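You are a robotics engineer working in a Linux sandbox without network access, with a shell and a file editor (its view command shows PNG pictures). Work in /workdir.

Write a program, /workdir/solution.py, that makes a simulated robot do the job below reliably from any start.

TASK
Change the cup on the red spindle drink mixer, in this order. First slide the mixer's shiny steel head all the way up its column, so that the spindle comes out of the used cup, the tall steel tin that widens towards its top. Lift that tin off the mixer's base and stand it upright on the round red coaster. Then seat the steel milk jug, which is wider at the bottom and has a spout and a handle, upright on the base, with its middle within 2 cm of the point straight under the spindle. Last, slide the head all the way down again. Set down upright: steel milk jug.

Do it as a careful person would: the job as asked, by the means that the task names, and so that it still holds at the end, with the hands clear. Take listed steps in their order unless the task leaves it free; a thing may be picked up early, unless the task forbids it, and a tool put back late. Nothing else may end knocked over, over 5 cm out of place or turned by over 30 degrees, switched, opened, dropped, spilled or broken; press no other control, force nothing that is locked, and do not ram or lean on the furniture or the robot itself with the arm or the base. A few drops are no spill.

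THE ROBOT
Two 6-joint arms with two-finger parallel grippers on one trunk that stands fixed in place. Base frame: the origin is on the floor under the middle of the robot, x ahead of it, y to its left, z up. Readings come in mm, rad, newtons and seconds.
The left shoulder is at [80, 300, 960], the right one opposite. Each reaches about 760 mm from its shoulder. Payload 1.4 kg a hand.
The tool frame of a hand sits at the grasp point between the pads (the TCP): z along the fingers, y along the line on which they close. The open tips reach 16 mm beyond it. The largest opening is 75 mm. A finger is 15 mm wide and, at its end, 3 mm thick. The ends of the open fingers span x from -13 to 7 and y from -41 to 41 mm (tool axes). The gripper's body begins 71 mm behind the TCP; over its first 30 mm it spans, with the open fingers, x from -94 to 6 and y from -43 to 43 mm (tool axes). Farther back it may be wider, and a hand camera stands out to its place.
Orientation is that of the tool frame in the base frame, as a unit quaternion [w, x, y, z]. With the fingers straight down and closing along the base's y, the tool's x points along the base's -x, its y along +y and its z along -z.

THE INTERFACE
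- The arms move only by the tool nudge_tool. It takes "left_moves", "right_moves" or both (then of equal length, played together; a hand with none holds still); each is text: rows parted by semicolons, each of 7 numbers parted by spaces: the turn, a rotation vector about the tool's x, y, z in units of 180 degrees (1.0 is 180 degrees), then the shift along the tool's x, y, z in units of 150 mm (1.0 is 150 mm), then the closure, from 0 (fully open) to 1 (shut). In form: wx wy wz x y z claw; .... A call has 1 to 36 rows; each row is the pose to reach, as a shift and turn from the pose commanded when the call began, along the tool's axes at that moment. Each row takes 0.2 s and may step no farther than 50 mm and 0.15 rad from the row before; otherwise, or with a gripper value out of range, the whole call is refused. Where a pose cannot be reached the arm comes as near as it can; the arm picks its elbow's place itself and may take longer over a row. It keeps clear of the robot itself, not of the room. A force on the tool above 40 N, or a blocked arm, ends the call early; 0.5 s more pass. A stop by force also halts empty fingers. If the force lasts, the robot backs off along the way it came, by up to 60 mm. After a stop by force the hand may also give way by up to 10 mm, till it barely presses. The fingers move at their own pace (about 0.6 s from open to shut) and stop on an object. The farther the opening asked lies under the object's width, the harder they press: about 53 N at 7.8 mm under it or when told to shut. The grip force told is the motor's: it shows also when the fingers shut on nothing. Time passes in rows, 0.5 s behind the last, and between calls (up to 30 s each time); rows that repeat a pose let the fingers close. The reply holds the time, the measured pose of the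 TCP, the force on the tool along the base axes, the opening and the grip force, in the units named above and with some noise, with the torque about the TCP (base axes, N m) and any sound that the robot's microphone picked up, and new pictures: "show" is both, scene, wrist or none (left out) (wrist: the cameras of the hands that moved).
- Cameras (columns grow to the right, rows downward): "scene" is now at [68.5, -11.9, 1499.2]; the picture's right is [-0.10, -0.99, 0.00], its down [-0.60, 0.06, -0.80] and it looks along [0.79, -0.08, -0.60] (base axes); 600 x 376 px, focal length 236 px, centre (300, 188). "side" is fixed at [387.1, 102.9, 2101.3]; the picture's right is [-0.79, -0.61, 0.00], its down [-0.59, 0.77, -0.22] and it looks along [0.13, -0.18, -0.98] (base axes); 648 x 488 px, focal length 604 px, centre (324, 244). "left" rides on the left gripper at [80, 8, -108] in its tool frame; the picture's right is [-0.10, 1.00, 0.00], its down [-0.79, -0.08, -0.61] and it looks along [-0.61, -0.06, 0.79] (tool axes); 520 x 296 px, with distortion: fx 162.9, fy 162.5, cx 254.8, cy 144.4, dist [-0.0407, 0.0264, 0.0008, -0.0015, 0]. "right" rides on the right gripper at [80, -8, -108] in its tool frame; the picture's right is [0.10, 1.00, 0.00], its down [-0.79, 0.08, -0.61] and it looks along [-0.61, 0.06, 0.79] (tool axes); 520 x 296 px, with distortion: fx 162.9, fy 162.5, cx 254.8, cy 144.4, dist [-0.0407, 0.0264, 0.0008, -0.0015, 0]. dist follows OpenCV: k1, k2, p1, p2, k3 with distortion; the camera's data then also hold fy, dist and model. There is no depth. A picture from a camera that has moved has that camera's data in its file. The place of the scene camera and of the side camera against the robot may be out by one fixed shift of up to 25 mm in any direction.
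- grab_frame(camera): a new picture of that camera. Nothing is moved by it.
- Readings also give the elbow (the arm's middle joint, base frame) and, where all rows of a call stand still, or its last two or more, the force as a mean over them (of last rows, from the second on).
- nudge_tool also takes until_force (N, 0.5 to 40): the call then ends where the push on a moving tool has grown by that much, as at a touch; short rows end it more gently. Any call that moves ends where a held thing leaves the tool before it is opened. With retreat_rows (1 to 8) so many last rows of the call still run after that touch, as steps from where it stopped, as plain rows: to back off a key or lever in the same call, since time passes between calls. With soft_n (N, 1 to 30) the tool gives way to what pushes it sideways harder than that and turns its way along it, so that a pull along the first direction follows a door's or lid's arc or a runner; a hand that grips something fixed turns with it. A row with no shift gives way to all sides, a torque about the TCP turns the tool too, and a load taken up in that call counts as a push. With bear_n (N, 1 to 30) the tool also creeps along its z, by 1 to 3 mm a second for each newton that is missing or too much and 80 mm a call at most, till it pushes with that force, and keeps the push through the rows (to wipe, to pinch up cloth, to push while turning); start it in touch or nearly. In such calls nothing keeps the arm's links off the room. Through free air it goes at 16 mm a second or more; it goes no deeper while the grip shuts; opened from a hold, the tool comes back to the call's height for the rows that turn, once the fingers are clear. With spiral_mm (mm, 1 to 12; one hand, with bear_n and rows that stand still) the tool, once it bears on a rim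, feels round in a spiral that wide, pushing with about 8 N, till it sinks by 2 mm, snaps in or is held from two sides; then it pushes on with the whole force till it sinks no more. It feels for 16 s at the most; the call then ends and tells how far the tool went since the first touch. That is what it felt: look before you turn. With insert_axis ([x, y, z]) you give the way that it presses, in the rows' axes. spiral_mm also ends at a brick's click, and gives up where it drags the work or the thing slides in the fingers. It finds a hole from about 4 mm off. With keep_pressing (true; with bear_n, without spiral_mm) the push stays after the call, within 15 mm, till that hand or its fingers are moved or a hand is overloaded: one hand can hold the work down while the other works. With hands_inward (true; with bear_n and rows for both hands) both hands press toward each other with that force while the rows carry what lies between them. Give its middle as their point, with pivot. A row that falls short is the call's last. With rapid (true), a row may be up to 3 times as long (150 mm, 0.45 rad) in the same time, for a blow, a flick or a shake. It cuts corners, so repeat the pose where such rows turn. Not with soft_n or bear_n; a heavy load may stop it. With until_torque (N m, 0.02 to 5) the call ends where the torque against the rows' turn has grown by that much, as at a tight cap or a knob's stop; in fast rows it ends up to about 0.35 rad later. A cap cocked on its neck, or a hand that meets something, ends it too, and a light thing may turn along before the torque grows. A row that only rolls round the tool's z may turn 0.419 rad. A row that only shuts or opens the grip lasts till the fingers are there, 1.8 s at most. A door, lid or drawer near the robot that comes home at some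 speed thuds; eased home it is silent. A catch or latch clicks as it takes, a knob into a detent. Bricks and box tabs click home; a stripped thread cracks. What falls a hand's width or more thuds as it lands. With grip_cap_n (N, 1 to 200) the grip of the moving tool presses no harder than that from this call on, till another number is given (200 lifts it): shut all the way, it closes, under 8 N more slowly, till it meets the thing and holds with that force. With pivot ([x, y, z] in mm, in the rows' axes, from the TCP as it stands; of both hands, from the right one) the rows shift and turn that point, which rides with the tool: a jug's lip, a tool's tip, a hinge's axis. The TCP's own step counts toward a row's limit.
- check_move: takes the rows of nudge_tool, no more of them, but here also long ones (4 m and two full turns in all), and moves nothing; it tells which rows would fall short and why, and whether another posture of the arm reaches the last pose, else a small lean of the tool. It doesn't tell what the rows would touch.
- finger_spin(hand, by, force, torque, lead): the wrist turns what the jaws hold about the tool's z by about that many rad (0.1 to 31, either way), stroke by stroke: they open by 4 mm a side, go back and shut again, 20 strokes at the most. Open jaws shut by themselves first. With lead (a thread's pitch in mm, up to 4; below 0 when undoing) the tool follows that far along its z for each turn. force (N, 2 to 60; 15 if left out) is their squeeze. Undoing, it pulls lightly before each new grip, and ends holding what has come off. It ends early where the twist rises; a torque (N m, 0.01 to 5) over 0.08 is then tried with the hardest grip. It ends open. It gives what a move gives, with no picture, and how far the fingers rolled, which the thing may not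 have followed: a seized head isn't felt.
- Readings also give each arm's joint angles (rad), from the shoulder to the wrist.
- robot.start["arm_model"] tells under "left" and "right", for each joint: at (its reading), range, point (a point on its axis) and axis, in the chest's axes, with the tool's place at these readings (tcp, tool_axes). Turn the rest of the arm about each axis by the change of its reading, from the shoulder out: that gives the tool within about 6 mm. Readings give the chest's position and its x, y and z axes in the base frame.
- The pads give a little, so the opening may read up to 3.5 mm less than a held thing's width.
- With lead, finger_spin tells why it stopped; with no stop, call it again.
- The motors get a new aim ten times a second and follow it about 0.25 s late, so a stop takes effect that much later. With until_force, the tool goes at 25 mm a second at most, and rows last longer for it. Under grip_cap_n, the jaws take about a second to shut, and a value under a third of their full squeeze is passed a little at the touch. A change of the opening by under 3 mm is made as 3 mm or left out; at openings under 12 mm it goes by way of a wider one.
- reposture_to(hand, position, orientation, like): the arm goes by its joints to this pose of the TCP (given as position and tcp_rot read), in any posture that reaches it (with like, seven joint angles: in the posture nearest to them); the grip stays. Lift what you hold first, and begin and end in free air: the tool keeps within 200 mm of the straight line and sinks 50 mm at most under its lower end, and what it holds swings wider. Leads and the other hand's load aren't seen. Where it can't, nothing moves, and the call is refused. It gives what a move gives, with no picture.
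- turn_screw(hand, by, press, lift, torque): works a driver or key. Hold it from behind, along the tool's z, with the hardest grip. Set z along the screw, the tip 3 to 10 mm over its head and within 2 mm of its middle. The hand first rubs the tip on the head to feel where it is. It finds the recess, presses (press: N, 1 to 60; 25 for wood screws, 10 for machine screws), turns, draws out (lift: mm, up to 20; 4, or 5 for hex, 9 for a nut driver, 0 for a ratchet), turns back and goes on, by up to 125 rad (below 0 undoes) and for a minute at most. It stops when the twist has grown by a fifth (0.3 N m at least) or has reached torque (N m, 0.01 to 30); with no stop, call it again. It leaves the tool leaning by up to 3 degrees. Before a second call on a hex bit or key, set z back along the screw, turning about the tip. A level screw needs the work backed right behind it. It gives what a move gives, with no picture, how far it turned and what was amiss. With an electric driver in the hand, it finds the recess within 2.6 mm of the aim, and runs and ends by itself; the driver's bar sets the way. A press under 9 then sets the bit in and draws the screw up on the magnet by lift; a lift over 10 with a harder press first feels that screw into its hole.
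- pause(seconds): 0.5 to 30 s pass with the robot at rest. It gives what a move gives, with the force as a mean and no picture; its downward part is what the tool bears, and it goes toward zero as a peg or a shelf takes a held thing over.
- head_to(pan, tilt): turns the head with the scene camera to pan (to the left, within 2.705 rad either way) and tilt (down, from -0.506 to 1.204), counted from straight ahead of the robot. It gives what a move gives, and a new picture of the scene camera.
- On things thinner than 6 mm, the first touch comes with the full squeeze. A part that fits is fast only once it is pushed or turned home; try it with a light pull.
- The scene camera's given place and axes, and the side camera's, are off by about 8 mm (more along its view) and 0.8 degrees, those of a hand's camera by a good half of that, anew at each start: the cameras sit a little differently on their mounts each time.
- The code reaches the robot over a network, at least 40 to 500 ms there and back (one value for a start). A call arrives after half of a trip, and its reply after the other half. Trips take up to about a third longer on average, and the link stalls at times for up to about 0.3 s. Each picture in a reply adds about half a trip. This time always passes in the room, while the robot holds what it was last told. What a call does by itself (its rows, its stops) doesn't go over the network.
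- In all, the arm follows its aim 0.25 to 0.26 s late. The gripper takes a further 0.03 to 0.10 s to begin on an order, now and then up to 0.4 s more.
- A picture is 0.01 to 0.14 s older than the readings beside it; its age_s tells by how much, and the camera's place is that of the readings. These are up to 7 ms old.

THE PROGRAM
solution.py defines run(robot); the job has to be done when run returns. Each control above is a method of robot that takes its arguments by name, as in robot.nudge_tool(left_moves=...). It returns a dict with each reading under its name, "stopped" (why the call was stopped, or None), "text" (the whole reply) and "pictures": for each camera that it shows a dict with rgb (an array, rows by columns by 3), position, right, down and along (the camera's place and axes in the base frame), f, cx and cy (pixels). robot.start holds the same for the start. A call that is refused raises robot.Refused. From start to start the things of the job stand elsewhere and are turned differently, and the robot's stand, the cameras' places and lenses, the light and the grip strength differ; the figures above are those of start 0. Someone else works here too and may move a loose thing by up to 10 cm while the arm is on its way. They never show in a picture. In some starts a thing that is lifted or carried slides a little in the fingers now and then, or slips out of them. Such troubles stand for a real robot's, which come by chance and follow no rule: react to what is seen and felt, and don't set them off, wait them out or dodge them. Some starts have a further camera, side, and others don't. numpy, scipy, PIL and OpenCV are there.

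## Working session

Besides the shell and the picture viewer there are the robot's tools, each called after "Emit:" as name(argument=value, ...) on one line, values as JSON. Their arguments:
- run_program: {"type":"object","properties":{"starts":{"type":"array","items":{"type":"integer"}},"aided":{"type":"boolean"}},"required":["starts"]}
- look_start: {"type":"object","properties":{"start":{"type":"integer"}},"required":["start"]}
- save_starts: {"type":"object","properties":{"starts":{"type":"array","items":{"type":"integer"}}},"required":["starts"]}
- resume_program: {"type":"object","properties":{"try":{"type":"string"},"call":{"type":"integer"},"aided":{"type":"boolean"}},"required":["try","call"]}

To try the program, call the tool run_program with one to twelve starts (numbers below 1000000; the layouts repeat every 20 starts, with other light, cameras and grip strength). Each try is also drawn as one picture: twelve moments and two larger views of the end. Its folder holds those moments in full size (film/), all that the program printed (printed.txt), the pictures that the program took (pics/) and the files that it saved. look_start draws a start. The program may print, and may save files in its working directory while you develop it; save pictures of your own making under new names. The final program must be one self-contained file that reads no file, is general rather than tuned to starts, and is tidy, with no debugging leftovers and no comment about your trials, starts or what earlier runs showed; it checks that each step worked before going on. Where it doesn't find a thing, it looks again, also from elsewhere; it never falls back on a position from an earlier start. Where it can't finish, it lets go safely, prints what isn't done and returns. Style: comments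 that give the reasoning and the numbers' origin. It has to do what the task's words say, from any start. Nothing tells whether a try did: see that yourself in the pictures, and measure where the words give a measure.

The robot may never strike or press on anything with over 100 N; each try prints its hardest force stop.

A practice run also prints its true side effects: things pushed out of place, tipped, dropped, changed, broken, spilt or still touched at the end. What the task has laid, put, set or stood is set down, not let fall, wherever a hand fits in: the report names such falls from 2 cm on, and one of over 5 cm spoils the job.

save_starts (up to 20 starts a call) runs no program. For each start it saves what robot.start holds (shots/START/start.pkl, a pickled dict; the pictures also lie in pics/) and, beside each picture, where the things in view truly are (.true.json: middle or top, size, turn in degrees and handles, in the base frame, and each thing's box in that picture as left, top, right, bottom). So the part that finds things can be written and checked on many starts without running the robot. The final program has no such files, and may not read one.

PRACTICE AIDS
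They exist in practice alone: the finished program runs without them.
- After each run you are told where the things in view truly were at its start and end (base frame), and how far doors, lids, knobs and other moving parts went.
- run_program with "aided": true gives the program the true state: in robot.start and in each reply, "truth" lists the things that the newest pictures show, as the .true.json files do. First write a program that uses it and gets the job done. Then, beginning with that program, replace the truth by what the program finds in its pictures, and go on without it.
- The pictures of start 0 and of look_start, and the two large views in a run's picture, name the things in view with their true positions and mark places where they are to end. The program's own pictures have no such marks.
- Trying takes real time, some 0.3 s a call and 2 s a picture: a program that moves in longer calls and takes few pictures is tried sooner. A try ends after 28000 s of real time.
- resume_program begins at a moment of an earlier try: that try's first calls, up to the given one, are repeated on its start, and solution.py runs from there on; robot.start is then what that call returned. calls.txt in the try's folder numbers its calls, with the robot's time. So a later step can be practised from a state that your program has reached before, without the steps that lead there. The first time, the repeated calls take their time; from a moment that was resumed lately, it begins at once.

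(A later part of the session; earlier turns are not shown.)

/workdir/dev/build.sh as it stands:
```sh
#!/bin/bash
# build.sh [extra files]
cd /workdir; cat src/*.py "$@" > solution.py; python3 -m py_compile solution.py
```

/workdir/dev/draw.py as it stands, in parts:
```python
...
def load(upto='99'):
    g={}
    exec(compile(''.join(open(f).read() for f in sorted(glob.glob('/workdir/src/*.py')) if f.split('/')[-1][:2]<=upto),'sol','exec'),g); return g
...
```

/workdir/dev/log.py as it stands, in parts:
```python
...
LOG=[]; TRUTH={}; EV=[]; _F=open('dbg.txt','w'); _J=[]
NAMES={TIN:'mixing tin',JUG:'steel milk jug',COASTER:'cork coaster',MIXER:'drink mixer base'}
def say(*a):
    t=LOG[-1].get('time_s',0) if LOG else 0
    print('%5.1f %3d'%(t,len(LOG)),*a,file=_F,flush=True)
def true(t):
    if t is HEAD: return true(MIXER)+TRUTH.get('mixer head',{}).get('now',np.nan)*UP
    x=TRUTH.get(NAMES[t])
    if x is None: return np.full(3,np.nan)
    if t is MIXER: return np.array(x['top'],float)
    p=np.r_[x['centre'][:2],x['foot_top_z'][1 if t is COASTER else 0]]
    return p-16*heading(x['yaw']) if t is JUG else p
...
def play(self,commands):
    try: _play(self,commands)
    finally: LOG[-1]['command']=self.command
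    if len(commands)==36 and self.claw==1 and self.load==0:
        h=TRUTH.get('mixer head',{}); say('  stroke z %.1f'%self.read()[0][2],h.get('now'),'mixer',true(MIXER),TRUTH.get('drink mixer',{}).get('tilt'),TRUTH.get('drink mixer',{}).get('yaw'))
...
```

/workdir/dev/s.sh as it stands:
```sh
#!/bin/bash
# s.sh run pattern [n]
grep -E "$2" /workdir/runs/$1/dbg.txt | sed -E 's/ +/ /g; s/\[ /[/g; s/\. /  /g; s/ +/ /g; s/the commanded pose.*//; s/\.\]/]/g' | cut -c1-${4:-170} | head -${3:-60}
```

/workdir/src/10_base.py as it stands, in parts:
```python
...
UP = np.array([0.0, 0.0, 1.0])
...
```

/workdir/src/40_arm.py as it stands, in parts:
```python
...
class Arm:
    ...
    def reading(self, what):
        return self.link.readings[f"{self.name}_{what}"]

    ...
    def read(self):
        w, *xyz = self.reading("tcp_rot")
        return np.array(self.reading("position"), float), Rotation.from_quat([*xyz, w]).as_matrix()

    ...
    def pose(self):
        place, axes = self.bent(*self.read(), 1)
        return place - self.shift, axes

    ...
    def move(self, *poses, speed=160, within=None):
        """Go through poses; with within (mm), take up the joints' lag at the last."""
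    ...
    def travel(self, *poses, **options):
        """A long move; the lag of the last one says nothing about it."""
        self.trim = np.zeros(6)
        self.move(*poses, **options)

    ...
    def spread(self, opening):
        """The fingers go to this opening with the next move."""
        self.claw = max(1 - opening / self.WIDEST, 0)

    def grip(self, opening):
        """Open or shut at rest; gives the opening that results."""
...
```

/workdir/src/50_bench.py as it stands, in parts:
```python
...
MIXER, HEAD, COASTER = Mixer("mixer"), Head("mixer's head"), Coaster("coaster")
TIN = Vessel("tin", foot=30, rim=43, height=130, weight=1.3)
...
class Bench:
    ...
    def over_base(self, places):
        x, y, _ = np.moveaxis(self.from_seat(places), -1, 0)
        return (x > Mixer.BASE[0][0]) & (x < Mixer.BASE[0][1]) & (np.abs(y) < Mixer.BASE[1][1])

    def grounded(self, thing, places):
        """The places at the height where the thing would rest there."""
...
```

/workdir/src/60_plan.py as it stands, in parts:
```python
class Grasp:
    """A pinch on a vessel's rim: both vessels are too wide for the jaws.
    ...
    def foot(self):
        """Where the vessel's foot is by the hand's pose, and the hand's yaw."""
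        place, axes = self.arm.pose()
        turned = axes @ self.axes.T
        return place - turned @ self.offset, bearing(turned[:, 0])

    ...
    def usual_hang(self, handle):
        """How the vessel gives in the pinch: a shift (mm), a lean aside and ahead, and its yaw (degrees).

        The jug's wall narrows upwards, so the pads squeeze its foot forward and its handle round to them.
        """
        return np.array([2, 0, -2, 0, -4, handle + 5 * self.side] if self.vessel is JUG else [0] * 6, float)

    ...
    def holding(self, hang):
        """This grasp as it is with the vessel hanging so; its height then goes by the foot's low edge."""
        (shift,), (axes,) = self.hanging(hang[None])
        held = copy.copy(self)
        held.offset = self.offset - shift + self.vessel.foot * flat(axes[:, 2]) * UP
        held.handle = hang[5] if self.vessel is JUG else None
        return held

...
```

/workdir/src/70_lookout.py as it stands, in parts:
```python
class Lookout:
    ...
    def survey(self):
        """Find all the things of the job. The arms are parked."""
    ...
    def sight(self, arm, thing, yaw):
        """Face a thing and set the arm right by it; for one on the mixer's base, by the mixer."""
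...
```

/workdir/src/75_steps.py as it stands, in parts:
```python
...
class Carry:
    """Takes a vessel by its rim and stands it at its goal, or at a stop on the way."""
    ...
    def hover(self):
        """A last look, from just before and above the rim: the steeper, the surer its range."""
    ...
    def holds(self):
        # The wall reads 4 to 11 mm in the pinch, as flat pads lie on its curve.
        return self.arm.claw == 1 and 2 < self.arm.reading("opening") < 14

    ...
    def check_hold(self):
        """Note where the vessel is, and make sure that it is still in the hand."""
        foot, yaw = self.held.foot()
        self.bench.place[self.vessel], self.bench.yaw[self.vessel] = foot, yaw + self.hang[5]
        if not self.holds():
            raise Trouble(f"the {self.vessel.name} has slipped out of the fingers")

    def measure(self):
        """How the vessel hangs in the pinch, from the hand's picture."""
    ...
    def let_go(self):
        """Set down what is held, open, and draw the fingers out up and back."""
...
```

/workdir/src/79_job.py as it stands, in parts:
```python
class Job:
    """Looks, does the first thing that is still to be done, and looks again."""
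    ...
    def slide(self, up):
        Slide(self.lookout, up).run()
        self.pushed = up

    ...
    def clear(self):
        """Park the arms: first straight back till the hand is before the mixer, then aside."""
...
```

```bash
cd /workdir; cat > dev/f2.py <<'E'
import pickle,sys,glob,numpy as np
np.set_printoptions(precision=0,suppress=True,linewidth=200)
for d in sorted(glob.glob(f'runs/{sys.argv[1]}_start*')):
    L=pickle.load(open(d+'/log.pkl','rb'))
    for h in ('left','right'):
        held=lambda r: r[h+'_opening']<14 and r[h+'_position'][2]<1215
        for k in range(1,len(L)-1):
            a,b=L[k-1],L[k]
            if held(a) and held(b) and ((b.get('stopped') and b['control']!='grab' and h in b['stopped']) or abs(a[h+'_opening']-b[h+'_opening'])>1.0 or b[h+'_gripper_force']<30):
                out=[]
                for r in (a,b):
                    j=[t for t in r.get('truth') or [] if t['name'] in('steel milk jug','mixing tin')]
                    j=sorted(j,key=lambda t:np.linalg.norm(np.subtract(t['centre'],r[h+'_position'])))[:1]
                    out.append('%.1f %s op %.1f F %.0f %s'%(r['time_s'],np.array(r[h+'_position']),r[h+'_opening'],r[h+'_gripper_force'],j and '%s %s t%d y%d'%(j[0]['name'][-3:],np.array(j[0]['centre']),j[0]['tilt'],j[0]['yaw'])))
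                print(d[-2:],k,h[0],' -> '.join(out),'STOP' if b.get('stopped') else '')
E
python3 dev/f2.py 016; for s in 60 62 63 64 65 66 67 69 70; do echo $s $(dev/s.sh 016_start$s 'END'); dev/s.sh 016_start$s 'PLAN|!! call|MOVED|WATCH' | cut -d' ' -f4- | uniq | tr '\n' ';' | cut -c1-700; echo; done
```

```text
60 88 l 216.9 [ 680.  101. 1040.] op 5.8 F 53 tin [657.  68. 975.] t3 y-13 -> 218.3 [ 676.  104. 1053.] op 4.6 F 53 tin [656.  68. 986.] t5 y-10 
60 122 r 302.6 [ 527.   59. 1033.] op 8.5 F 53 jug [536.  71. 955.] t0 y-2 -> 304.9 [ 530.   60. 1054.] op 5.3 F 53 jug [549.  78. 976.] t10 y-12 
61 42 r 110.3 [ 681. -228. 1039.] op 10.2 F 56 tin [ 669. -191.  986.] t2 y4 -> 112.4 [ 679. -228. 1069.] op 7.1 F 56 tin [ 681. -188. 1015.] t10 y-7 
62 94 r 210.0 [ 539.  -18. 1028.] op 6.6 F 51 jug [550.  10. 957.] t3 y4 -> 212.0 [ 534.  -20. 1031.] op 5.5 F 51 jug [547.   5. 956.] t1 y0 
63 41 r 110.7 [ 680. -280. 1038.] op 7.2 F 52 tin [ 668. -242.  986.] t2 y5 -> 112.8 [ 677. -280. 1051.] op 6.1 F 52 tin [ 672. -241.  996.] t4 y-1 
64 44 r 100.9 [ 676. -225. 1057.] op 9.0 F 51 tin [ 670. -191.  986.] t1 y1 -> 102.7 [ 672. -227. 1082.] op 7.2 F 51 tin [ 674. -190. 1008.] t4 y-6 
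64 129 r 258.9 [ 527.   69. 1020.] op 9.6 F 51 jug [531.  87. 956.] t1 y1 -> 260.9 [ 526.   67. 1033.] op 6.7 F 51 jug [536.  88. 966.] t6 y-5 
66 159 r 322.9 [ 558.  -18. 1016.] op 7.5 F 56 jug [563.   8. 956.] t1 y4 -> 325.0 [ 554.  -21. 1024.] op 5.5 F 56 jug [563.   5. 961.] t2 y-2 
66 161 r 326.3 [ 555.  -19. 1027.] op 5.5 F 56 jug [564.   7. 964.] t3 y-1 -> 328.2 [ 560.  -16. 1057.] op 0.0 F 43 jug [574.  -6. 955.] t0 y-7 STOP
67 151 r 347.5 [ 606.   76. 1031.] op 9.0 F 59 jug [617.  92. 957.] t3 y-2 -> 349.9 [ 605.   75. 1048.] op 6.7 F 59 jug [622.  94. 973.] t7 y-6 
68 81 l 181.5 [ 511.  119. 1045.] op 4.4 F 60 tin [485.  84. 985.] t2 y-5 -> 185.5 [ 532.  227. 1041.] op 3.2 F 60 tin [528. 185. 980.] t8 y20 
68 115 l 238.8 [ 641.  337. 1025.] op 6.4 F 60 tin [640. 298. 971.] t2 y40 -> 241.3 [ 645.  341. 1058.] op 0.0 F 46 tin [647. 150. 938.] t82 y-166 STOP
68 45 r 116.8 [ 585. -169. 1065.] op 6.0 F 60 tin [ 578. -128. 1005.] t2 y0 -> 120.5 [ 538. -109. 1066.] op 0.0 F 45 tin [ 541. -112.  965.] t0 y2 STOP
69 102 l 229.6 [ 590.  182. 1060.] op 7.6 F 52 tin [578. 150. 985.] t1 y39 -> 234.4 [ 629.  271. 1065.] op 6.2 F 52 tin [636. 230. 990.] t5 y61 
69 137 r 305.8 [ 565.  -62. 1028.] op 7.6 F 52 jug [575. -37. 957.] t2 y5 -> 307.9 [ 562.  -66. 1031.] op 5.7 F 52 jug [574. -42. 957.] t2 y-1 
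70 127 l 263.0 [ 614.  266. 1019.] op 9.2 F 57 tin [606. 228. 972.] t5 y76 -> 264.9 [ 612.  266. 1043.] op 7.8 F 57 tin [608. 227. 995.] t8 y81 
70 159 r 328.7 [ 591. -167. 1018.] op 5.9 F 57 jug [ 600. -137.  956.] t1 y4 -> 330.8 [ 593. -167. 1034.] op 4.8 F 57 jug [ 611. -136.  971.] t7 y-2 
71 46 r 123.6 [ 626. -132. 1057.] op 3.2 F 52 tin [ 641. -157. 1015.] t2 y8 -> 126.7 [ 628. -109. 1156.] op 0.0 F 40 tin [ 629. -121.  965.] t0 y-12 STOP
71 89 r 211.2 [ 602.   -6. 1143.] op 4.8 F 52 tin [ 611.  -30. 1092.] t1 y-14 -> 216.8 [ 600.   99. 1041.] op 1.9 F 52 tin [617.  94. 990.] t4 y4 
60 423.1 168 END tin [2 1] jug axis [-4.7 2.3] box [0 -13] worst 13.0 head -0.0 cpu 69
PLAN tin right -1 25 20.0 [530.1 -129.4 900 ] 20.0;tin right -1 25 20.0 [530.1 -129.4 900 ] 20.0;tin left 1 25 -40.0 None -10.0;jug right -1 25 40.0 None 0.0;jug right -1 25 40.0 None -10.0;

62 314.6 143 END tin [5 7] jug axis [-13.5 -1.9] box [-2 -13] worst 13.6 head -0.0 cpu 55
PLAN tin right -1 35 10.0 None 50.0;jug right -1 25 40.0 None 0.0;jug right -1 25 30.0 None 0.0;

63 450.5 198 END tin [6 3] jug axis [-15.1 -4.8] box [-2 -14] worst 15.9 head -0.0 cpu 83
PLAN tin right -1 25 10.0 [517.2 -114.4 900 ] 20.0;tin left 1 35 -20.0 None -10.0;tin left 1 35 -30.0 None -10.0;tin left 1 35 -10.0 None -10.0;jug right -1 25 10.0 None 0.0;jug right -1 25 30.0 None 0.0;

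64 362.1 174 END tin [11 -3] jug axis [-10.7 1.9] box [1 -9] worst 10.9 head -0.0 cpu 65
PLAN tin right -1 25 10.0 [655 -21 900] 20.0;tin left -1 25 -20.0 None 0.0;jug right -1 25 30.0 None 0.0;call nudge_tool None ['heard: thud'];

65 350.4 165 END tin [11 6] jug axis [-11.7 -5.1] box [0 -16] worst 16.0 head -0.0 cpu 69
PLAN tin right -1 35 0.0 [531.3 -19.8 900 ] 30.0;PLAN tin right -1 25 10.0 [531.3 -19.8 900 ] 30.0;!! MOVED mixing tin [-14 -27 0] yaw 0.0 tilt 0 L [-373.6 569.6 117.6] R [-52.4 -46.6 112.4];tin left 1 35 -30.0 None 0.0;jug right -1 25 40.0 None -10.0;jug right -1 25 40.0 None 0.0;call nudge_tool None ['heard: thud'];

66 490.4 231 END tin [2 2] jug axis [-13.5 -2.9] box [-2 -14] worst 14.1 head -0.0 cpu 106
PLAN tin right -1 25 10.0 [518.4 -128.3 900 ] 20.0;PLAN tin right -1 25 10.0 [518.4 141.7 900 ] 40.0;tin left 1 35 -20.0 None 0.0;tin left 1 35 0.0 None 0.0;jug right -1 25 30.0 None -10.0;call nudge_tool stopped in row 2 (right hand): the held thing left the tool; ;jug right -1 25 30.0 None 0.0;call nudge_tool None ['heard: thud'];

67 462.0 194 END tin [9 -3] jug axis [-11.6 4.8] box [-2 -8] worst 12.6 head -0.0 cpu 78
PLAN tin right -1 25 10.0 [525 -22 900] 30.0;PLAN tin right -1 35 0.0 [525 -22 900] 30.0;tin left 1 35 -30.0 None 0.0;tin left 1 35 0.0 None 0.0;jug right -1 25 20.0 None -10.0;jug right -1 25 30.0 None 0.0;call nudge_tool None ['heard: thud'];

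69 520.9 241 END tin [12 1] jug axis [-8.9 -3.6] box [4 -13] worst 13.6 head -0.0 cpu 110
PLAN tin right -1 25 10.0 [541.2 116.2 900 ] 40.0;tin right -1 25 10.0 [541.2 116.2 900 ] 40.0;tin left 1 35 -20.0 None 0.0;MOVED mixing tin [46 27 0] yaw 39.0 tilt 0 L [-24.5 43.2 134.3] R [-246.4 -507.9 155.5];tin left 1 35 -20.0 None 0.0;MOVED mixing tin [-7 4 -1] yaw 80.0 tilt 0 L [-84.8 38.7 122.8] R [-396.7 -649.7 148.6];jug right -1 25 30.0 None -10.0;jug right -1 25 30.0 None 0.0;jug right -1 25 -10.0 None 0.0;jug right -1 25 0.0 None 0.0;MOVED steel milk jug [9 2 0] yaw -30.0 tilt 0 L [-357.3 626.7 139.5] R [-52.9 -25.8 87.3];call nudge_tool None ['heard: thud'];

70 525.1 244 END tin [1 12] jug axis [-3.9 -0.3] box [8 -11] worst 13.6 head -0.0 cpu 113
PLAN tin right -1 35 0.0 [540.4 13.5 900 ] 30.0;PLAN tin right -1 25 0.0 [540.4 13.5 900 ] 30.0;tin left 1 35 -30.0 None -10.0;tin left 1 35 -10.0 None -10.0;jug right -1 25 20.0 None -10.0;jug right -1 25 0.0 None 0.0;jug right -1 25 -10.0 None 0.0;jug right -1 25 0.0 None 0.0;
```

```bash
cd /workdir; python3 - <<'E'
def sub(f,a,b):
    s=open(f).read(); assert s.count(a)==1,(f,a,s.count(a)); open(f,'w').write(s.replace(a,b))
sub('src/75_steps.py','''        # The wall reads 4 to 11 mm in the pinch, as flat pads lie on its curve.
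        return self.arm.claw == 1 and 2 < self.arm.reading("opening") < 14''','''        # The wall reads 2 to 14 mm in the pinch, as flat pads lie on its curve; empty fingers read under 1.
        return self.arm.claw == 1 and 1 < self.arm.reading("opening") < 18''')
E
cat > dev/e8.py <<'E'
def _run(robot):
    j=Job(robot); b=j.bench; lo=j.lookout; link=lo.link
    j.clear(); lo.survey(); j.slide(True); j.clear()
    m=b.place[MIXER]-true(MIXER); arm=j.arms[1]
    home=b.place[MIXER]*(1,1,0)+(-125,-50,900); rng=np.random.default_rng(int(abs(home[0]*1000+home[1]*77)))
    cap=[200]; c0=link.call
    def capped(control,**a):
        if control=='nudge_tool' and cap[0]: a['grip_cap_n']=cap[0]; cap[0]=0
        return c0(control,**a)
    link.call=capped
    R=[]
    def state(): return dict(p=true(TIN)+m,c=np.array(TRUTH[NAMES[TIN]]['centre'])+m,yaw=TRUTH[NAMES[TIN]]['yaw'],tilt=TRUTH[NAMES[TIN]]['tilt'],op=arm.reading('opening'),f=arm.reading('gripper_force'),pose=arm.pose(),i=len(LOG))
    lo.sight(arm,TIN,10)
    for k in range(NTRIALS):
        if TRUTH[NAMES[TIN]]['tilt']>20 or true(TIN)[2]<880: break
        b.place[TIN]=b.grounded(TIN,true(TIN)+m); foot=b.place[TIN]
        par=draw_params(rng); yaw=float(rng.uniform(-10,15))
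        if b.over_base(foot):
            far=true(MIXER)[0]>700; par.update(pitch=17 if far else 25,side=1 if far else -1); yaw=15.
        c=Carry.__new__(Carry); c.lookout,c.bench,c.vessel,c.goal=lo,b,TIN,MIXER
        c.grasp=g=Grasp(arm,TIN,par['side'],par['pitch']); g.offset=g.offset+(par['fwd'],0,-par['dz']); g.depth+=par['dz']
        c.yaw=yaw; c.arm,c.held,c.hang=arm,g,None
        t=dict(par,k=k,yaw=yaw); R.append(t); say('TRIAL',k,par,yaw)
        try:
            try: c.hover()
            finally: b.place[TIN]=foot
            t['start']=state()
            arm.spread(28)
            arm.move(g.pose(foot,yaw,back=22,up=g.depth+10),within=2.5,speed=60)
            arm.move(g.pose(foot,yaw),within=2.5,speed=40); t['on']=state()
            cap[0]=par['cap']; arm.grip(0); arm.play([arm.command]*3); t['shut']=state()
            c.hang=g.usual_hang(0); c.held,arm.load=g.holding(c.hang),TIN.weight
            arm.move(g.pose(foot+25*UP,yaw),speed=40,within=6); t['lift']=state(); c.check_hold()
            y2=float(rng.uniform(-10,15))
            if b.over_base(foot): arm.move(g.pose(foot+(-125,0,25),yaw),speed=80,within=7)
            arm.move(g.pose(home+(0,-70,22),yaw-10),g.pose(home+(0,50,22),yaw+10),g.pose(home+20*UP,y2),speed=80,within=7); t['carry']=state(); c.check_hold()
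            c.measure(); t['hang']=c.hang; t['hang_ev']=len(EV)-1; t['y2']=y2
            arm.move(c.held.pose(home+12*UP,y2),within=2.5,speed=50); t['above']=state(); t['pred']=c.held.foot()[0]; c.check_hold()
        except Trouble as e:
            t['trouble']=str(e); t['lost']=state()
        try: c.let_go()
        except Trouble as e: t['trouble2']=str(e)
        cap[0]=200; t['end']=state(); t['home']=home
        p,A=arm.pose(); arm.spread(75); arm.travel((p+30*UP,A))
        pickle.dump(R,open('trials.pkl','wb'))
NTRIALS=16
def draw_params(rng): return dict(pitch=int(rng.choice([17,20,25,35,45])),side=int(rng.choice([-1,1])),fwd=round(rng.uniform(-8,6)),dz=round(rng.uniform(-1,8)),cap=int(rng.choice([200,22,12])))
E
dev/build.sh dev/log.py dev/e8.py
```

```text
(no output)
```

Emit:
run_program(starts=[40,49,66,68,71,57,69,60], aided=true)

```text
start 40: the program ran to its end; ended at 696 s after 380 calls; force stops 0; side effects: none; picture: runs/017_start40/film.png
truly, at the start (base frame, mm): mixer head middle [684.0, -140.0, 1215.0], slid to -0.0 (shut 0.0, open 120.0); mixing tin middle [670.0, -140.0, 985.0], turned 0.0 degrees; cork coaster middle [617.0, 191.0, 902.0], turned 111.0 degrees; steel milk jug middle [534.0, 72.0, 955.0], turned 0.0 degrees; drink mixer base top [670.0, -140.0, 920.0], turned -90.0 degrees; mixer spindle middle [670.0, -140.0, 1038.0], turned to 0.0 degrees (shut 0.0, open 360.0); rocks glass middle [780.0, 260.0, 943.0], turned 0.0 degrees; garnish drawer middle [692.0, 74.0, 751.0], slid to 0.0 (shut 0.0, open 400.0); drink mixer middle [705.0, -140.0, 1116.0], turned -90.0 degrees; lime half middle [795.0, 125.0, 926.0], turned 0.0 degrees; rocks glass middle [800.0, 480.0, 943.0], turned 0.0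 degrees
truly, at the end (base frame, mm): mixer head middle [684.0, -140.0, 1334.0], slid to 119.5 (shut 0.0, open 120.0); mixing tin middle [549.0, -194.0, 965.0], turned -92.0 degrees; cork coaster middle [617.0, 191.0, 902.0], turned 111.0 degrees; steel milk jug middle [534.0, 72.0, 955.0], turned 0.0 degrees; drink mixer base top [670.0, -140.0, 920.0], turned -90.0 degrees; mixer spindle middle [670.0, -140.0, 1157.0], turned to 0.0 degrees (shut 0.0, open 360.0); drink mixer middle [705.0, -140.0, 1116.0], turned -90.0 degrees; mixer speed knob middle [760.0, -195.0, 933.0], turned to 0.0 degrees (shut 0.0, open 120.0)
truly, parts that move: mixer head slides from 0 (shut) to 120 (open) mm: -0 at the start, -0 to 120 on the way, 119.5 at the end; mixer spindle turns from 0 (shut) to 360 (open) degrees: 0 at the start, 0 to 0 on the way, 0 at the end; garnish drawer slides from 0 (shut) to 400 (open) mm: 0 at the start, 0 to 0 on the way, 0 at the end; mixer speed knob turns from 0 (shut) to 120 (open) degrees: 0 at the start, 0 to 0 on the way, 0 at the end

start 49: the program ran to its end; ended at 679 s after 404 calls; force stops 0; side effects: none; picture: runs/017_start49/film.png
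truly, at the start (base frame, mm): mixer head middle [684.0, -240.0, 1215.0], slid to -0.0 (shut 0.0, open 120.0); mixing tin middle [670.0, -240.0, 985.0], turned 0.0 degrees; cork coaster middle [664.0, 266.0, 902.0], turned -95.0 degrees; steel milk jug middle [577.0, -35.0, 955.0], turned 0.0 degrees; drink mixer base top [670.0, -240.0, 920.0], turned -90.0 degrees; mixer spindle middle [670.0, -240.0, 1038.0], turned to 0.0 degrees (shut 0.0, open 360.0); mixer speed knob middle [760.0, -295.0, 933.0], turned to 0.0 degrees (shut 0.0, open 120.0); drink mixer middle [705.0, -240.0, 1116.0], turned -90.0 degrees; rocks glass middle [780.0, 160.0, 943.0], turned 0.0 degrees; rocks glass middle [800.0, 380.0, 943.0], turned 0.0 degrees; garnish drawer middle [692.0, -26.0, 751.0], slid to 0.0 (shut 0.0, open 400.0)
truly, at the end (base frame, mm): mixer head middle [684.0, -240.0, 1335.0], slid to 119.7 (shut 0.0, open 120.0); mixing tin middle [549.0, -291.0, 965.0], turned -10.0 degrees; cork coaster middle [664.0, 266.0, 902.0], turned -95.0 degrees; steel milk jug middle [577.0, -35.0, 955.0], turned 0.0 degrees; drink mixer base top [670.0, -240.0, 920.0], turned -90.0 degrees; mixer spindle middle [670.0, -240.0, 1157.0], turned to -0.0 degrees (shut 0.0, open 360.0); drink mixer middle [705.0, -240.0, 1116.0], turned -90.0 degrees; mixer speed knob middle [760.0, -295.0, 933.0], turned to 0.0 degrees (shut 0.0, open 120.0)
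truly, parts that move: mixer head slides from 0 (shut) to 120 (open) mm: -0 at the start, -0 to 120 on the way, 119.7 at the end; mixer spindle turns from 0 (shut) to 360 (open) degrees: 0 at the start, 0 to 0 on the way, -0 at the end; mixer speed knob turns from 0 (shut) to 120 (open) degrees: 0 at the start, 0 to 0 on the way, 0 at the end; garnish drawer slides from 0 (shut) to 400 (open) mm: 0 at the start, 0 to 0 on the way, 0 at the end

start 66: the program ran to its end; ended at 660 s after 400 calls; force stops 0; side effects: none; picture: runs/017_start66/film.png
truly, at the start (base frame, mm): mixer head middle [684.0, -190.0, 1215.0], slid to -0.0 (shut 0.0, open 120.0); mixing tin middle [670.0, -190.0, 985.0], turned 0.0 degrees; cork coaster middle [558.0, 318.0, 902.0], turned -104.0 degrees; steel milk jug middle [564.0, 10.0, 955.0], turned 0.0 degrees; drink mixer base top [670.0, -190.0, 920.0], turned -90.0 degrees; mixer spindle middle [670.0, -190.0, 1038.0], turned to 0.0 degrees (shut 0.0, open 360.0); mixer speed knob middle [760.0, -245.0, 933.0], turned to 0.0 degrees (shut 0.0, open 120.0); drink mixer middle [705.0, -190.0, 1116.0], turned -90.0 degrees; rocks glass middle [780.0, 210.0, 943.0], turned 0.0 degrees; garnish drawer middle [692.0, 24.0, 751.0], slid to 0.0 (shut 0.0, open 400.0); rocks glass middle [800.0, 430.0, 943.0], turned 0.0 degrees
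truly, at the end (base frame, mm): mixer head middle [684.0, -190.0, 1334.0], slid to 119.1 (shut 0.0, open 120.0); mixing tin middle [537.0, -246.0, 965.0], turned -26.0 degrees; cork coaster middle [558.0, 318.0, 902.0], turned -104.0 degrees; steel milk jug middle [564.0, 10.0, 955.0], turned 0.0 degrees; drink mixer base top [670.0, -190.0, 920.0], turned -90.0 degrees; mixer spindle middle [670.0, -190.0, 1157.0], turned to 0.0 degrees (shut 0.0, open 360.0); drink mixer middle [705.0, -190.0, 1116.0], turned -90.0 degrees; mixer speed knob middle [760.0, -245.0, 933.0], turned to 0.0 degrees (shut 0.0, open 120.0)
truly, parts that move: mixer head slides from 0 (shut) to 120 (open) mm: -0 at the start, -0 to 120 on the way, 119.1 at the end; mixer spindle turns from 0 (shut) to 360 (open) degrees: 0 at the start, 0 to 0 on the way, 0 at the end; mixer speed knob turns from 0 (shut) to 120 (open) degrees: 0 at the start, 0 to 0 on the way, 0 at the end; garnish drawer slides from 0 (shut) to 400 (open) mm: 0 at the start, 0 to 0 on the way, 0 at the end

start 68: the program ran to its end; ended at 508 s after 299 calls; force stops 0; side effects: mixing tin tipped; picture: runs/017_start68/film.png
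truly, at the start (base frame, mm): mixer head middle [684.0, -140.0, 1215.0], slid to -0.0 (shut 0.0, open 120.0); mixing tin middle [670.0, -140.0, 985.0], turned 0.0 degrees; cork coaster middle [625.0, 294.0, 902.0], turned -165.0 degrees; steel milk jug middle [620.0, 46.0, 955.0], turned 0.0 degrees; drink mixer base top [670.0, -140.0, 920.0], turned -90.0 degrees; mixer spindle middle [670.0, -140.0, 1038.0], turned to 0.0 degrees (shut 0.0, open 360.0); rocks glass middle [780.0, 260.0, 943.0], turned 0.0 degrees; garnish drawer middle [692.0, 74.0, 751.0], slid to 0.0 (shut 0.0, open 400.0); drink mixer middle [705.0, -140.0, 1116.0], turned -90.0 degrees; lime half middle [795.0, 125.0, 926.0], turned 0.0 degrees; rocks glass middle [800.0, 480.0, 943.0], turned 0.0 degrees
truly, at the end (base frame, mm): mixer head middle [684.0, -140.0, 1334.0], slid to 119.4 (shut 0.0, open 120.0); mixing tin middle [550.0, -177.0, 936.0], turned -23.0 degrees; cork coaster middle [625.0, 294.0, 902.0], turned -165.0 degrees; steel milk jug middle [620.0, 46.0, 955.0], turned 0.0 degrees; drink mixer base top [670.0, -140.0, 920.0], turned -90.0 degrees; mixer spindle middle [670.0, -140.0, 1157.0], turned to -0.0 degrees (shut 0.0, open 360.0); drink mixer middle [705.0, -140.0, 1116.0], turned -90.0 degrees; mixer speed knob middle [760.0, -195.0, 933.0], turned to 0.0 degrees (shut 0.0, open 120.0); lime half middle [795.0, 50.0, 926.0], turned 0.0 degrees
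truly, parts that move: mixer head slides from 0 (shut) to 120 (open) mm: -0 at the start, -0 to 120 on the way, 119.4 at the end; mixer spindle turns from 0 (shut) to 360 (open) degrees: 0 at the start, 0 to 0 on the way, -0 at the end; garnish drawer slides from 0 (shut) to 400 (open) mm: 0 at the start, 0 to 0 on the way, 0 at the end; mixer speed knob turns from 0 (shut) to 120 (open) degrees: 0 at the start, 0 to 0 on the way, 0 at the end

start 71: the program ran to its end; ended at 299 s after 152 calls; force stops 2, the hardest at 40 N; side effects: drink mixer plug tipped; drink mixer was pushed out of place; drink mixer cord was pushed out of place; picture: runs/017_start71/film.png
truly, at the start (base frame, mm): mixer head middle [734.0, -240.0, 1215.0], slid to -0.0 (shut 0.0, open 120.0); mixing tin middle [720.0, -240.0, 985.0], turned 0.0 degrees; cork coaster middle [708.0, 167.0, 902.0], turned -86.0 degrees; steel milk jug middle [570.0, -65.0, 955.0], turned 0.0 degrees; drink mixer base top [720.0, -240.0, 920.0], turned -90.0 degrees; mixer spindle middle [720.0, -240.0, 1038.0], turned to 0.0 degrees (shut 0.0, open 360.0); mixer speed knob middle [810.0, -295.0, 933.0], turned to 0.0 degrees (shut 0.0, open 120.0); drink mixer middle [755.0, -240.0, 1116.0], turned -90.0 degrees
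truly, at the end (base frame, mm): mixer head middle [477.0, -230.0, 1227.0], slid to 12.3 (shut 0.0, open 120.0); mixing tin middle [478.0, -231.0, 985.0], turned -6.0 degrees; cork coaster middle [708.0, 167.0, 902.0], turned -86.0 degrees; steel milk jug middle [570.0, -65.0, 955.0], turned 0.0 degrees; drink mixer base top [463.0, -226.0, 920.0], turned -103.0 degrees; mixer spindle middle [463.0, -226.0, 1050.0], turned to -167.9 degrees (shut 0.0, open 360.0); drink mixer middle [498.0, -234.0, 1116.0], turned -103.0 degrees; mixer speed knob middle [538.0, -301.0, 933.0], turned to 0.0 degrees (shut 0.0, open 120.0); drink mixer cord middle [712.0, -287.0, 930.0]
truly, parts that move: mixer head slides from 0 (shut) to 120 (open) mm: -0 at the start, -0 to 120 on the way, 12.3 at the end; mixer spindle turns from 0 (shut) to 360 (open) degrees: 0 at the start, -251.2 to 0 on the way, -167.9 at the end; mixer speed knob turns from 0 (shut) to 120 (open) degrees: 0 at the start, 0 to 0 on the way, 0 at the end; garnish drawer slides from 0 (shut) to 400 (open) mm: 0 at the start, 0 to 0 on the way, 0 at the end

start 57: the program ran to its end; ended at 703 s after 388 calls; force stops 0; side effects: none; picture: runs/017_start57/film.png
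truly, at the start (base frame, mm): mixer head middle [634.0, -190.0, 1215.0], slid to -0.0 (shut 0.0, open 120.0); mixing tin middle [620.0, -190.0, 985.0], turned 0.0 degrees; cork coaster middle [518.0, 156.0, 902.0], turned 23.0 degrees; steel milk jug middle [601.0, -30.0, 955.0], turned 0.0 degrees; drink mixer base top [620.0, -190.0, 920.0], turned -90.0 degrees; mixer spindle middle [620.0, -190.0, 1038.0], turned to 0.0 degrees (shut 0.0, open 360.0); mixer speed knob middle [710.0, -245.0, 933.0], turned to 0.0 degrees (shut 0.0, open 120.0); drink mixer middle [655.0, -190.0, 1116.0], turned -90.0 degrees; rocks glass middle [730.0, 210.0, 943.0], turned 0.0 degrees
truly, at the end (base frame, mm): mixer head middle [634.0, -190.0, 1334.0], slid to 119.4 (shut 0.0, open 120.0); mixing tin middle [498.0, -241.0, 965.0], turned -93.0 degrees; cork coaster middle [518.0, 156.0, 902.0], turned 23.0 degrees; steel milk jug middle [601.0, -30.0, 955.0], turned 0.0 degrees; drink mixer base top [620.0, -190.0, 920.0], turned -90.0 degrees; mixer spindle middle [620.0, -190.0, 1157.0], turned to -0.0 degrees (shut 0.0, open 360.0); drink mixer middle [655.0, -190.0, 1116.0], turned -90.0 degrees; mixer speed knob middle [710.0, -245.0, 933.0], turned to 0.0 degrees (shut 0.0, open 120.0); lime half middle [745.0, 0.0, 926.0], turned 0.0 degrees
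truly, parts that move: mixer head slides from 0 (shut) to 120 (open) mm: -0 at the start, -0 to 120 on the way, 119.4 at the end; mixer spindle turns from 0 (shut) to 360 (open) degrees: 0 at the start, 0 to 0 on the way, -0 at the end; mixer speed knob turns from 0 (shut) to 120 (open) degrees: 0 at the start, 0 to 0 on the way, 0 at the end; garnish drawer slides from 0 (shut) to 400 (open) mm: 0 at the start, 0 to 0 on the way, 0 at the end

start 69: the program ran to its end; ended at 658 s after 392 calls; force stops 0; side effects: none; picture: runs/017_start69/film.png
truly, at the start (base frame, mm): mixer head middle [684.0, -240.0, 1215.0], slid to -0.0 (shut 0.0, open 120.0); mixing tin middle [670.0, -240.0, 985.0], turned 0.0 degrees; cork coaster middle [664.0, 266.0, 902.0], turned -95.0 degrees; steel milk jug middle [577.0, -35.0, 955.0], turned 0.0 degrees; drink mixer base top [670.0, -240.0, 920.0], turned -90.0 degrees; mixer spindle middle [670.0, -240.0, 1038.0], turned to 0.0 degrees (shut 0.0, open 360.0); drink mixer middle [705.0, -240.0, 1116.0], turned -90.0 degrees; rocks glass middle [780.0, 160.0, 943.0], turned 0.0 degrees; rocks glass middle [800.0, 380.0, 943.0], turned 0.0 degrees; garnish drawer middle [692.0, -26.0, 751.0], slid to 0.0 (shut 0.0, open 400.0)
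truly, at the end (base frame, mm): mixer head middle [684.0, -240.0, 1334.0], slid to 119.5 (shut 0.0, open 120.0); mixing tin middle [540.0, -293.0, 965.0], turned -13.0 degrees; cork coaster middle [664.0, 266.0, 902.0], turned -95.0 degrees; steel milk jug middle [577.0, -35.0, 955.0], turned 0.0 degrees; drink mixer base top [670.0, -240.0, 920.0], turned -90.0 degrees; mixer spindle middle [670.0, -240.0, 1157.0], turned to 0.0 degrees (shut 0.0, open 360.0); drink mixer middle [705.0, -240.0, 1116.0], turned -90.0 degrees; mixer speed knob middle [760.0, -295.0, 933.0], turned to 0.0 degrees (shut 0.0, open 120.0); lime half middle [795.0, -50.0, 926.0], turned 0.0 degrees
truly, parts that move: mixer head slides from 0 (shut) to 120 (open) mm: -0 at the start, -0 to 120 on the way, 119.5 at the end; mixer spindle turns from 0 (shut) to 360 (open) degrees: 0 at the start, 0 to 0 on the way, 0 at the end; garnish drawer slides from 0 (shut) to 400 (open) mm: 0 at the start, 0 to 0 on the way, 0 at the end; mixer speed knob turns from 0 (shut) to 120 (open) degrees: 0 at the start, 0 to 0 on the way, 0 at the end

start 60: the program ran to its end; ended at 715 s after 371 calls; force stops 0; side effects: none; picture: runs/017_start60/film.png
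truly, at the start (base frame, mm): mixer head middle [684.0, -140.0, 1215.0], slid to -0.0 (shut 0.0, open 120.0); mixing tin middle [670.0, -140.0, 985.0], turned 0.0 degrees; cork coaster middle [617.0, 191.0, 902.0], turned 111.0 degrees; steel milk jug middle [534.0, 72.0, 955.0], turned 0.0 degrees; drink mixer base top [670.0, -140.0, 920.0], turned -90.0 degrees; mixer spindle middle [670.0, -140.0, 1038.0], turned to 0.0 degrees (shut 0.0, open 360.0); rocks glass middle [780.0, 260.0, 943.0], turned 0.0 degrees; garnish drawer middle [692.0, 74.0, 751.0], slid to 0.0 (shut 0.0, open 400.0); drink mixer middle [705.0, -140.0, 1116.0], turned -90.0 degrees; lime half middle [795.0, 125.0, 926.0], turned 0.0 degrees; rocks glass middle [800.0, 480.0, 943.0], turned 0.0 degrees
truly, at the end (base frame, mm): mixer head middle [684.0, -140.0, 1335.0], slid to 119.7 (shut 0.0, open 120.0); mixing tin middle [551.0, -193.0, 965.0], turned -20.0 degrees; cork coaster middle [617.0, 191.0, 902.0], turned 111.0 degrees; steel milk jug middle [534.0, 72.0, 955.0], turned 0.0 degrees; drink mixer base top [670.0, -140.0, 920.0], turned -90.0 degrees; mixer spindle middle [670.0, -140.0, 1157.0], turned to 0.0 degrees (shut 0.0, open 360.0); drink mixer middle [705.0, -140.0, 1116.0], turned -90.0 degrees; mixer speed knob middle [760.0, -195.0, 933.0], turned to 0.0 degrees (shut 0.0, open 120.0); lime half middle [795.0, 50.0, 926.0], turned 0.0 degrees
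truly, parts that move: mixer head slides from 0 (shut) to 120 (open) mm: -0 at the start, -0 to 120 on the way, 119.7 at the end; mixer spindle turns from 0 (shut) to 360 (open) degrees: 0 at the start, 0 to 0 on the way, 0 at the end; garnish drawer slides from 0 (shut) to 400 (open) mm: 0 at the start, 0 to 0 on the way, 0 at the end; mixer speed knob turns from 0 (shut) to 120 (open) degrees: 0 at the start, 0 to 0 on the way, 0 at the end
```

```bash
cd /workdir; dev/s.sh 017_start71 '.' 34 210
```

```text
 9.1 5 find tin 0 [729 -226.5 920 ] yaw 0 0.39 err [2.2 0.2 0 ] T[720 -240 920] tilt 0 yaw 0.0
 9.1 5 find jug 0 [557.5 -52.5 900 ] yaw -2 0.41 err [-3.3 -0.8 0 ] T[554 -65 900] tilt 0 yaw 0.0
 9.1 5 find coaster 0 [715 179 905] yaw 0 0.41 err [0.2 -1.3 0 ] T[708 167 905] tilt 0 yaw -86.0
 9.1 5 SURVEY frame [6.8 13.3 0 ] yaw 0.0 lift 0 tin [729 -226.5] e[2.2 0.2] jug [557.5 -52.5] e[-3.3 -0.8] coaster [715 179] e[0.2 -1.3] jugyaw -2
 15.5 7 disp ['mixer'] [23.6 -17.4 -2 ] 0.36
 15.5 7 align right shift [23.6 -17.4 -2 ] bend [-1.1 -7.2 -1.4] true shift [30.4 -4.1 -2 ]
 15.5 7 find tin 45 [726.5 -227 920 ] yaw 0 0.36 err [-0.3 -0.3 0 ] T[720 -240 920] tilt 0 yaw 0.0
 21.8 9 disp ["mixer's head", 'mixer'] [-5 -2.4 -3 ] 0.51
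 21.8 9 align right shift [18.6 -19.8 -5 ] bend [1.2 -6.9 -1.7] true shift [25.4 -6.6 -5 ]
 29.2 13 grip 0 9.6 52.4 T[720 -240 920] tilt 0 yaw 0.0 T[554 -65 900] tilt 0 yaw 0.0
 38.4 15 stroke z 1238.5 53.7 mixer [720 -240 920] 0 -90.0
 46.3 16 stroke z 1283.0 96.9 mixer [720 -240 920] 0 -90.0
 54.3 17 stroke z 1297.3 111.3 mixer [720 -240 920] 0 -90.0
 62.4 18 stroke z 1306.7 120.0 mixer [720 -240 920] 0 -90.0
 68.2 19 !! call nudge_tool stopped in row 26 (right hand): the force on the tool passed its limit at 40 N (the readings are from after the stop); 
 71.1 21 grip 45 44.8 0.1 T[720 -240 920] tilt 0 yaw 0.0 T[554 -65 900] tilt 0 yaw 0.0
 73.5 22 SLID True 121 111.3
 81.5 26 disp ['mixer'] [6.8 -1 5.7] 0.38
 81.5 26 align right shift [25.4 -20.8 0.7] bend [-1 -8 -1.8] true shift [32.2 -7.6 0.7]
 81.5 26 find tin 45 [726.5 -225.5 920 ] yaw 0 0.40 err [-0.3 1.2 0 ] T[720 -240 920] tilt 0 yaw 0.0
 81.5 26 TRIAL 0 {'pitch': 17, 'side': 1, 'fwd': 0, 'dz': 2, 'cap': 200} 15.0
 89.7 32 disp ['tin'] [-5.1 -0.5 1 ] 0.37
 89.7 32 align right shift [20.2 -21.3 1.7] bend [-0 -6.8 -2 ] true shift [27 -8 1.7]
 89.7 32 hover foot [668.7 -248.3 948.3] op 74.6 trim [-21.5 -0.6 -9.3] T[720 -240 920] tilt 0 yaw 0.0
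101.2 40 grip 0 6.7 51.8 T[716 -242 919] tilt 3 yaw -7.0 T[554 -65 900] tilt 0 yaw 0.0
106.0 43 check_hold foot [716.8 -239.1 945.3] op 6.7 trim [-18.4 -1.3 -2.8] T[710 -241 943] tilt 2 yaw -7.0
117.8 48 check_hold foot [489.5 -314.6 920.3] op 6.7 trim [-16.5 -5.7 -18.1] T[593 -289 920] tilt 2 yaw -14.0
117.8 49 HANG [-6.5 -0.8 0.5 1 -1.5 0 ] bend [0.1 -6.6 -1.9] handle 8 T[593 -289 920] tilt 2 yaw -14.0
124.6 54 check_hold foot [494.5 -314.4 917.5] op 6.7 trim [-25 -2.6 -25 ] T[601 -291 918] tilt 4 yaw -14.0
125.8 55 check_hold foot [496.5 -314.6 917.6] op 6.7 trim [-25 -2.6 -25 ] T[602 -291 918] tilt 5 yaw -14.0
126.9 56 check_hold foot [498.3 -314.2 917.9] op 6.7 trim [-25 -2.6 -25 ] T[603 -291 918] tilt 5 yaw -14.0
128.1 57 check_hold foot [500.4 -314.1 917.9] op 6.7 trim [-25 -2.6 -25 ] T[604 -291 918] tilt 6 yaw -14.0
129.2 58 check_hold foot [502 -314.1 918.1] op 6.7 trim [-25 -2.6 -25 ] T[605 -291 917] tilt 7 yaw -14.0
132.5 60 grip 28.0 27.5 0.1 T[626 -275 918] tilt 3 yaw 8.0 T[554 -65 900] tilt 0 yaw 0.0
```

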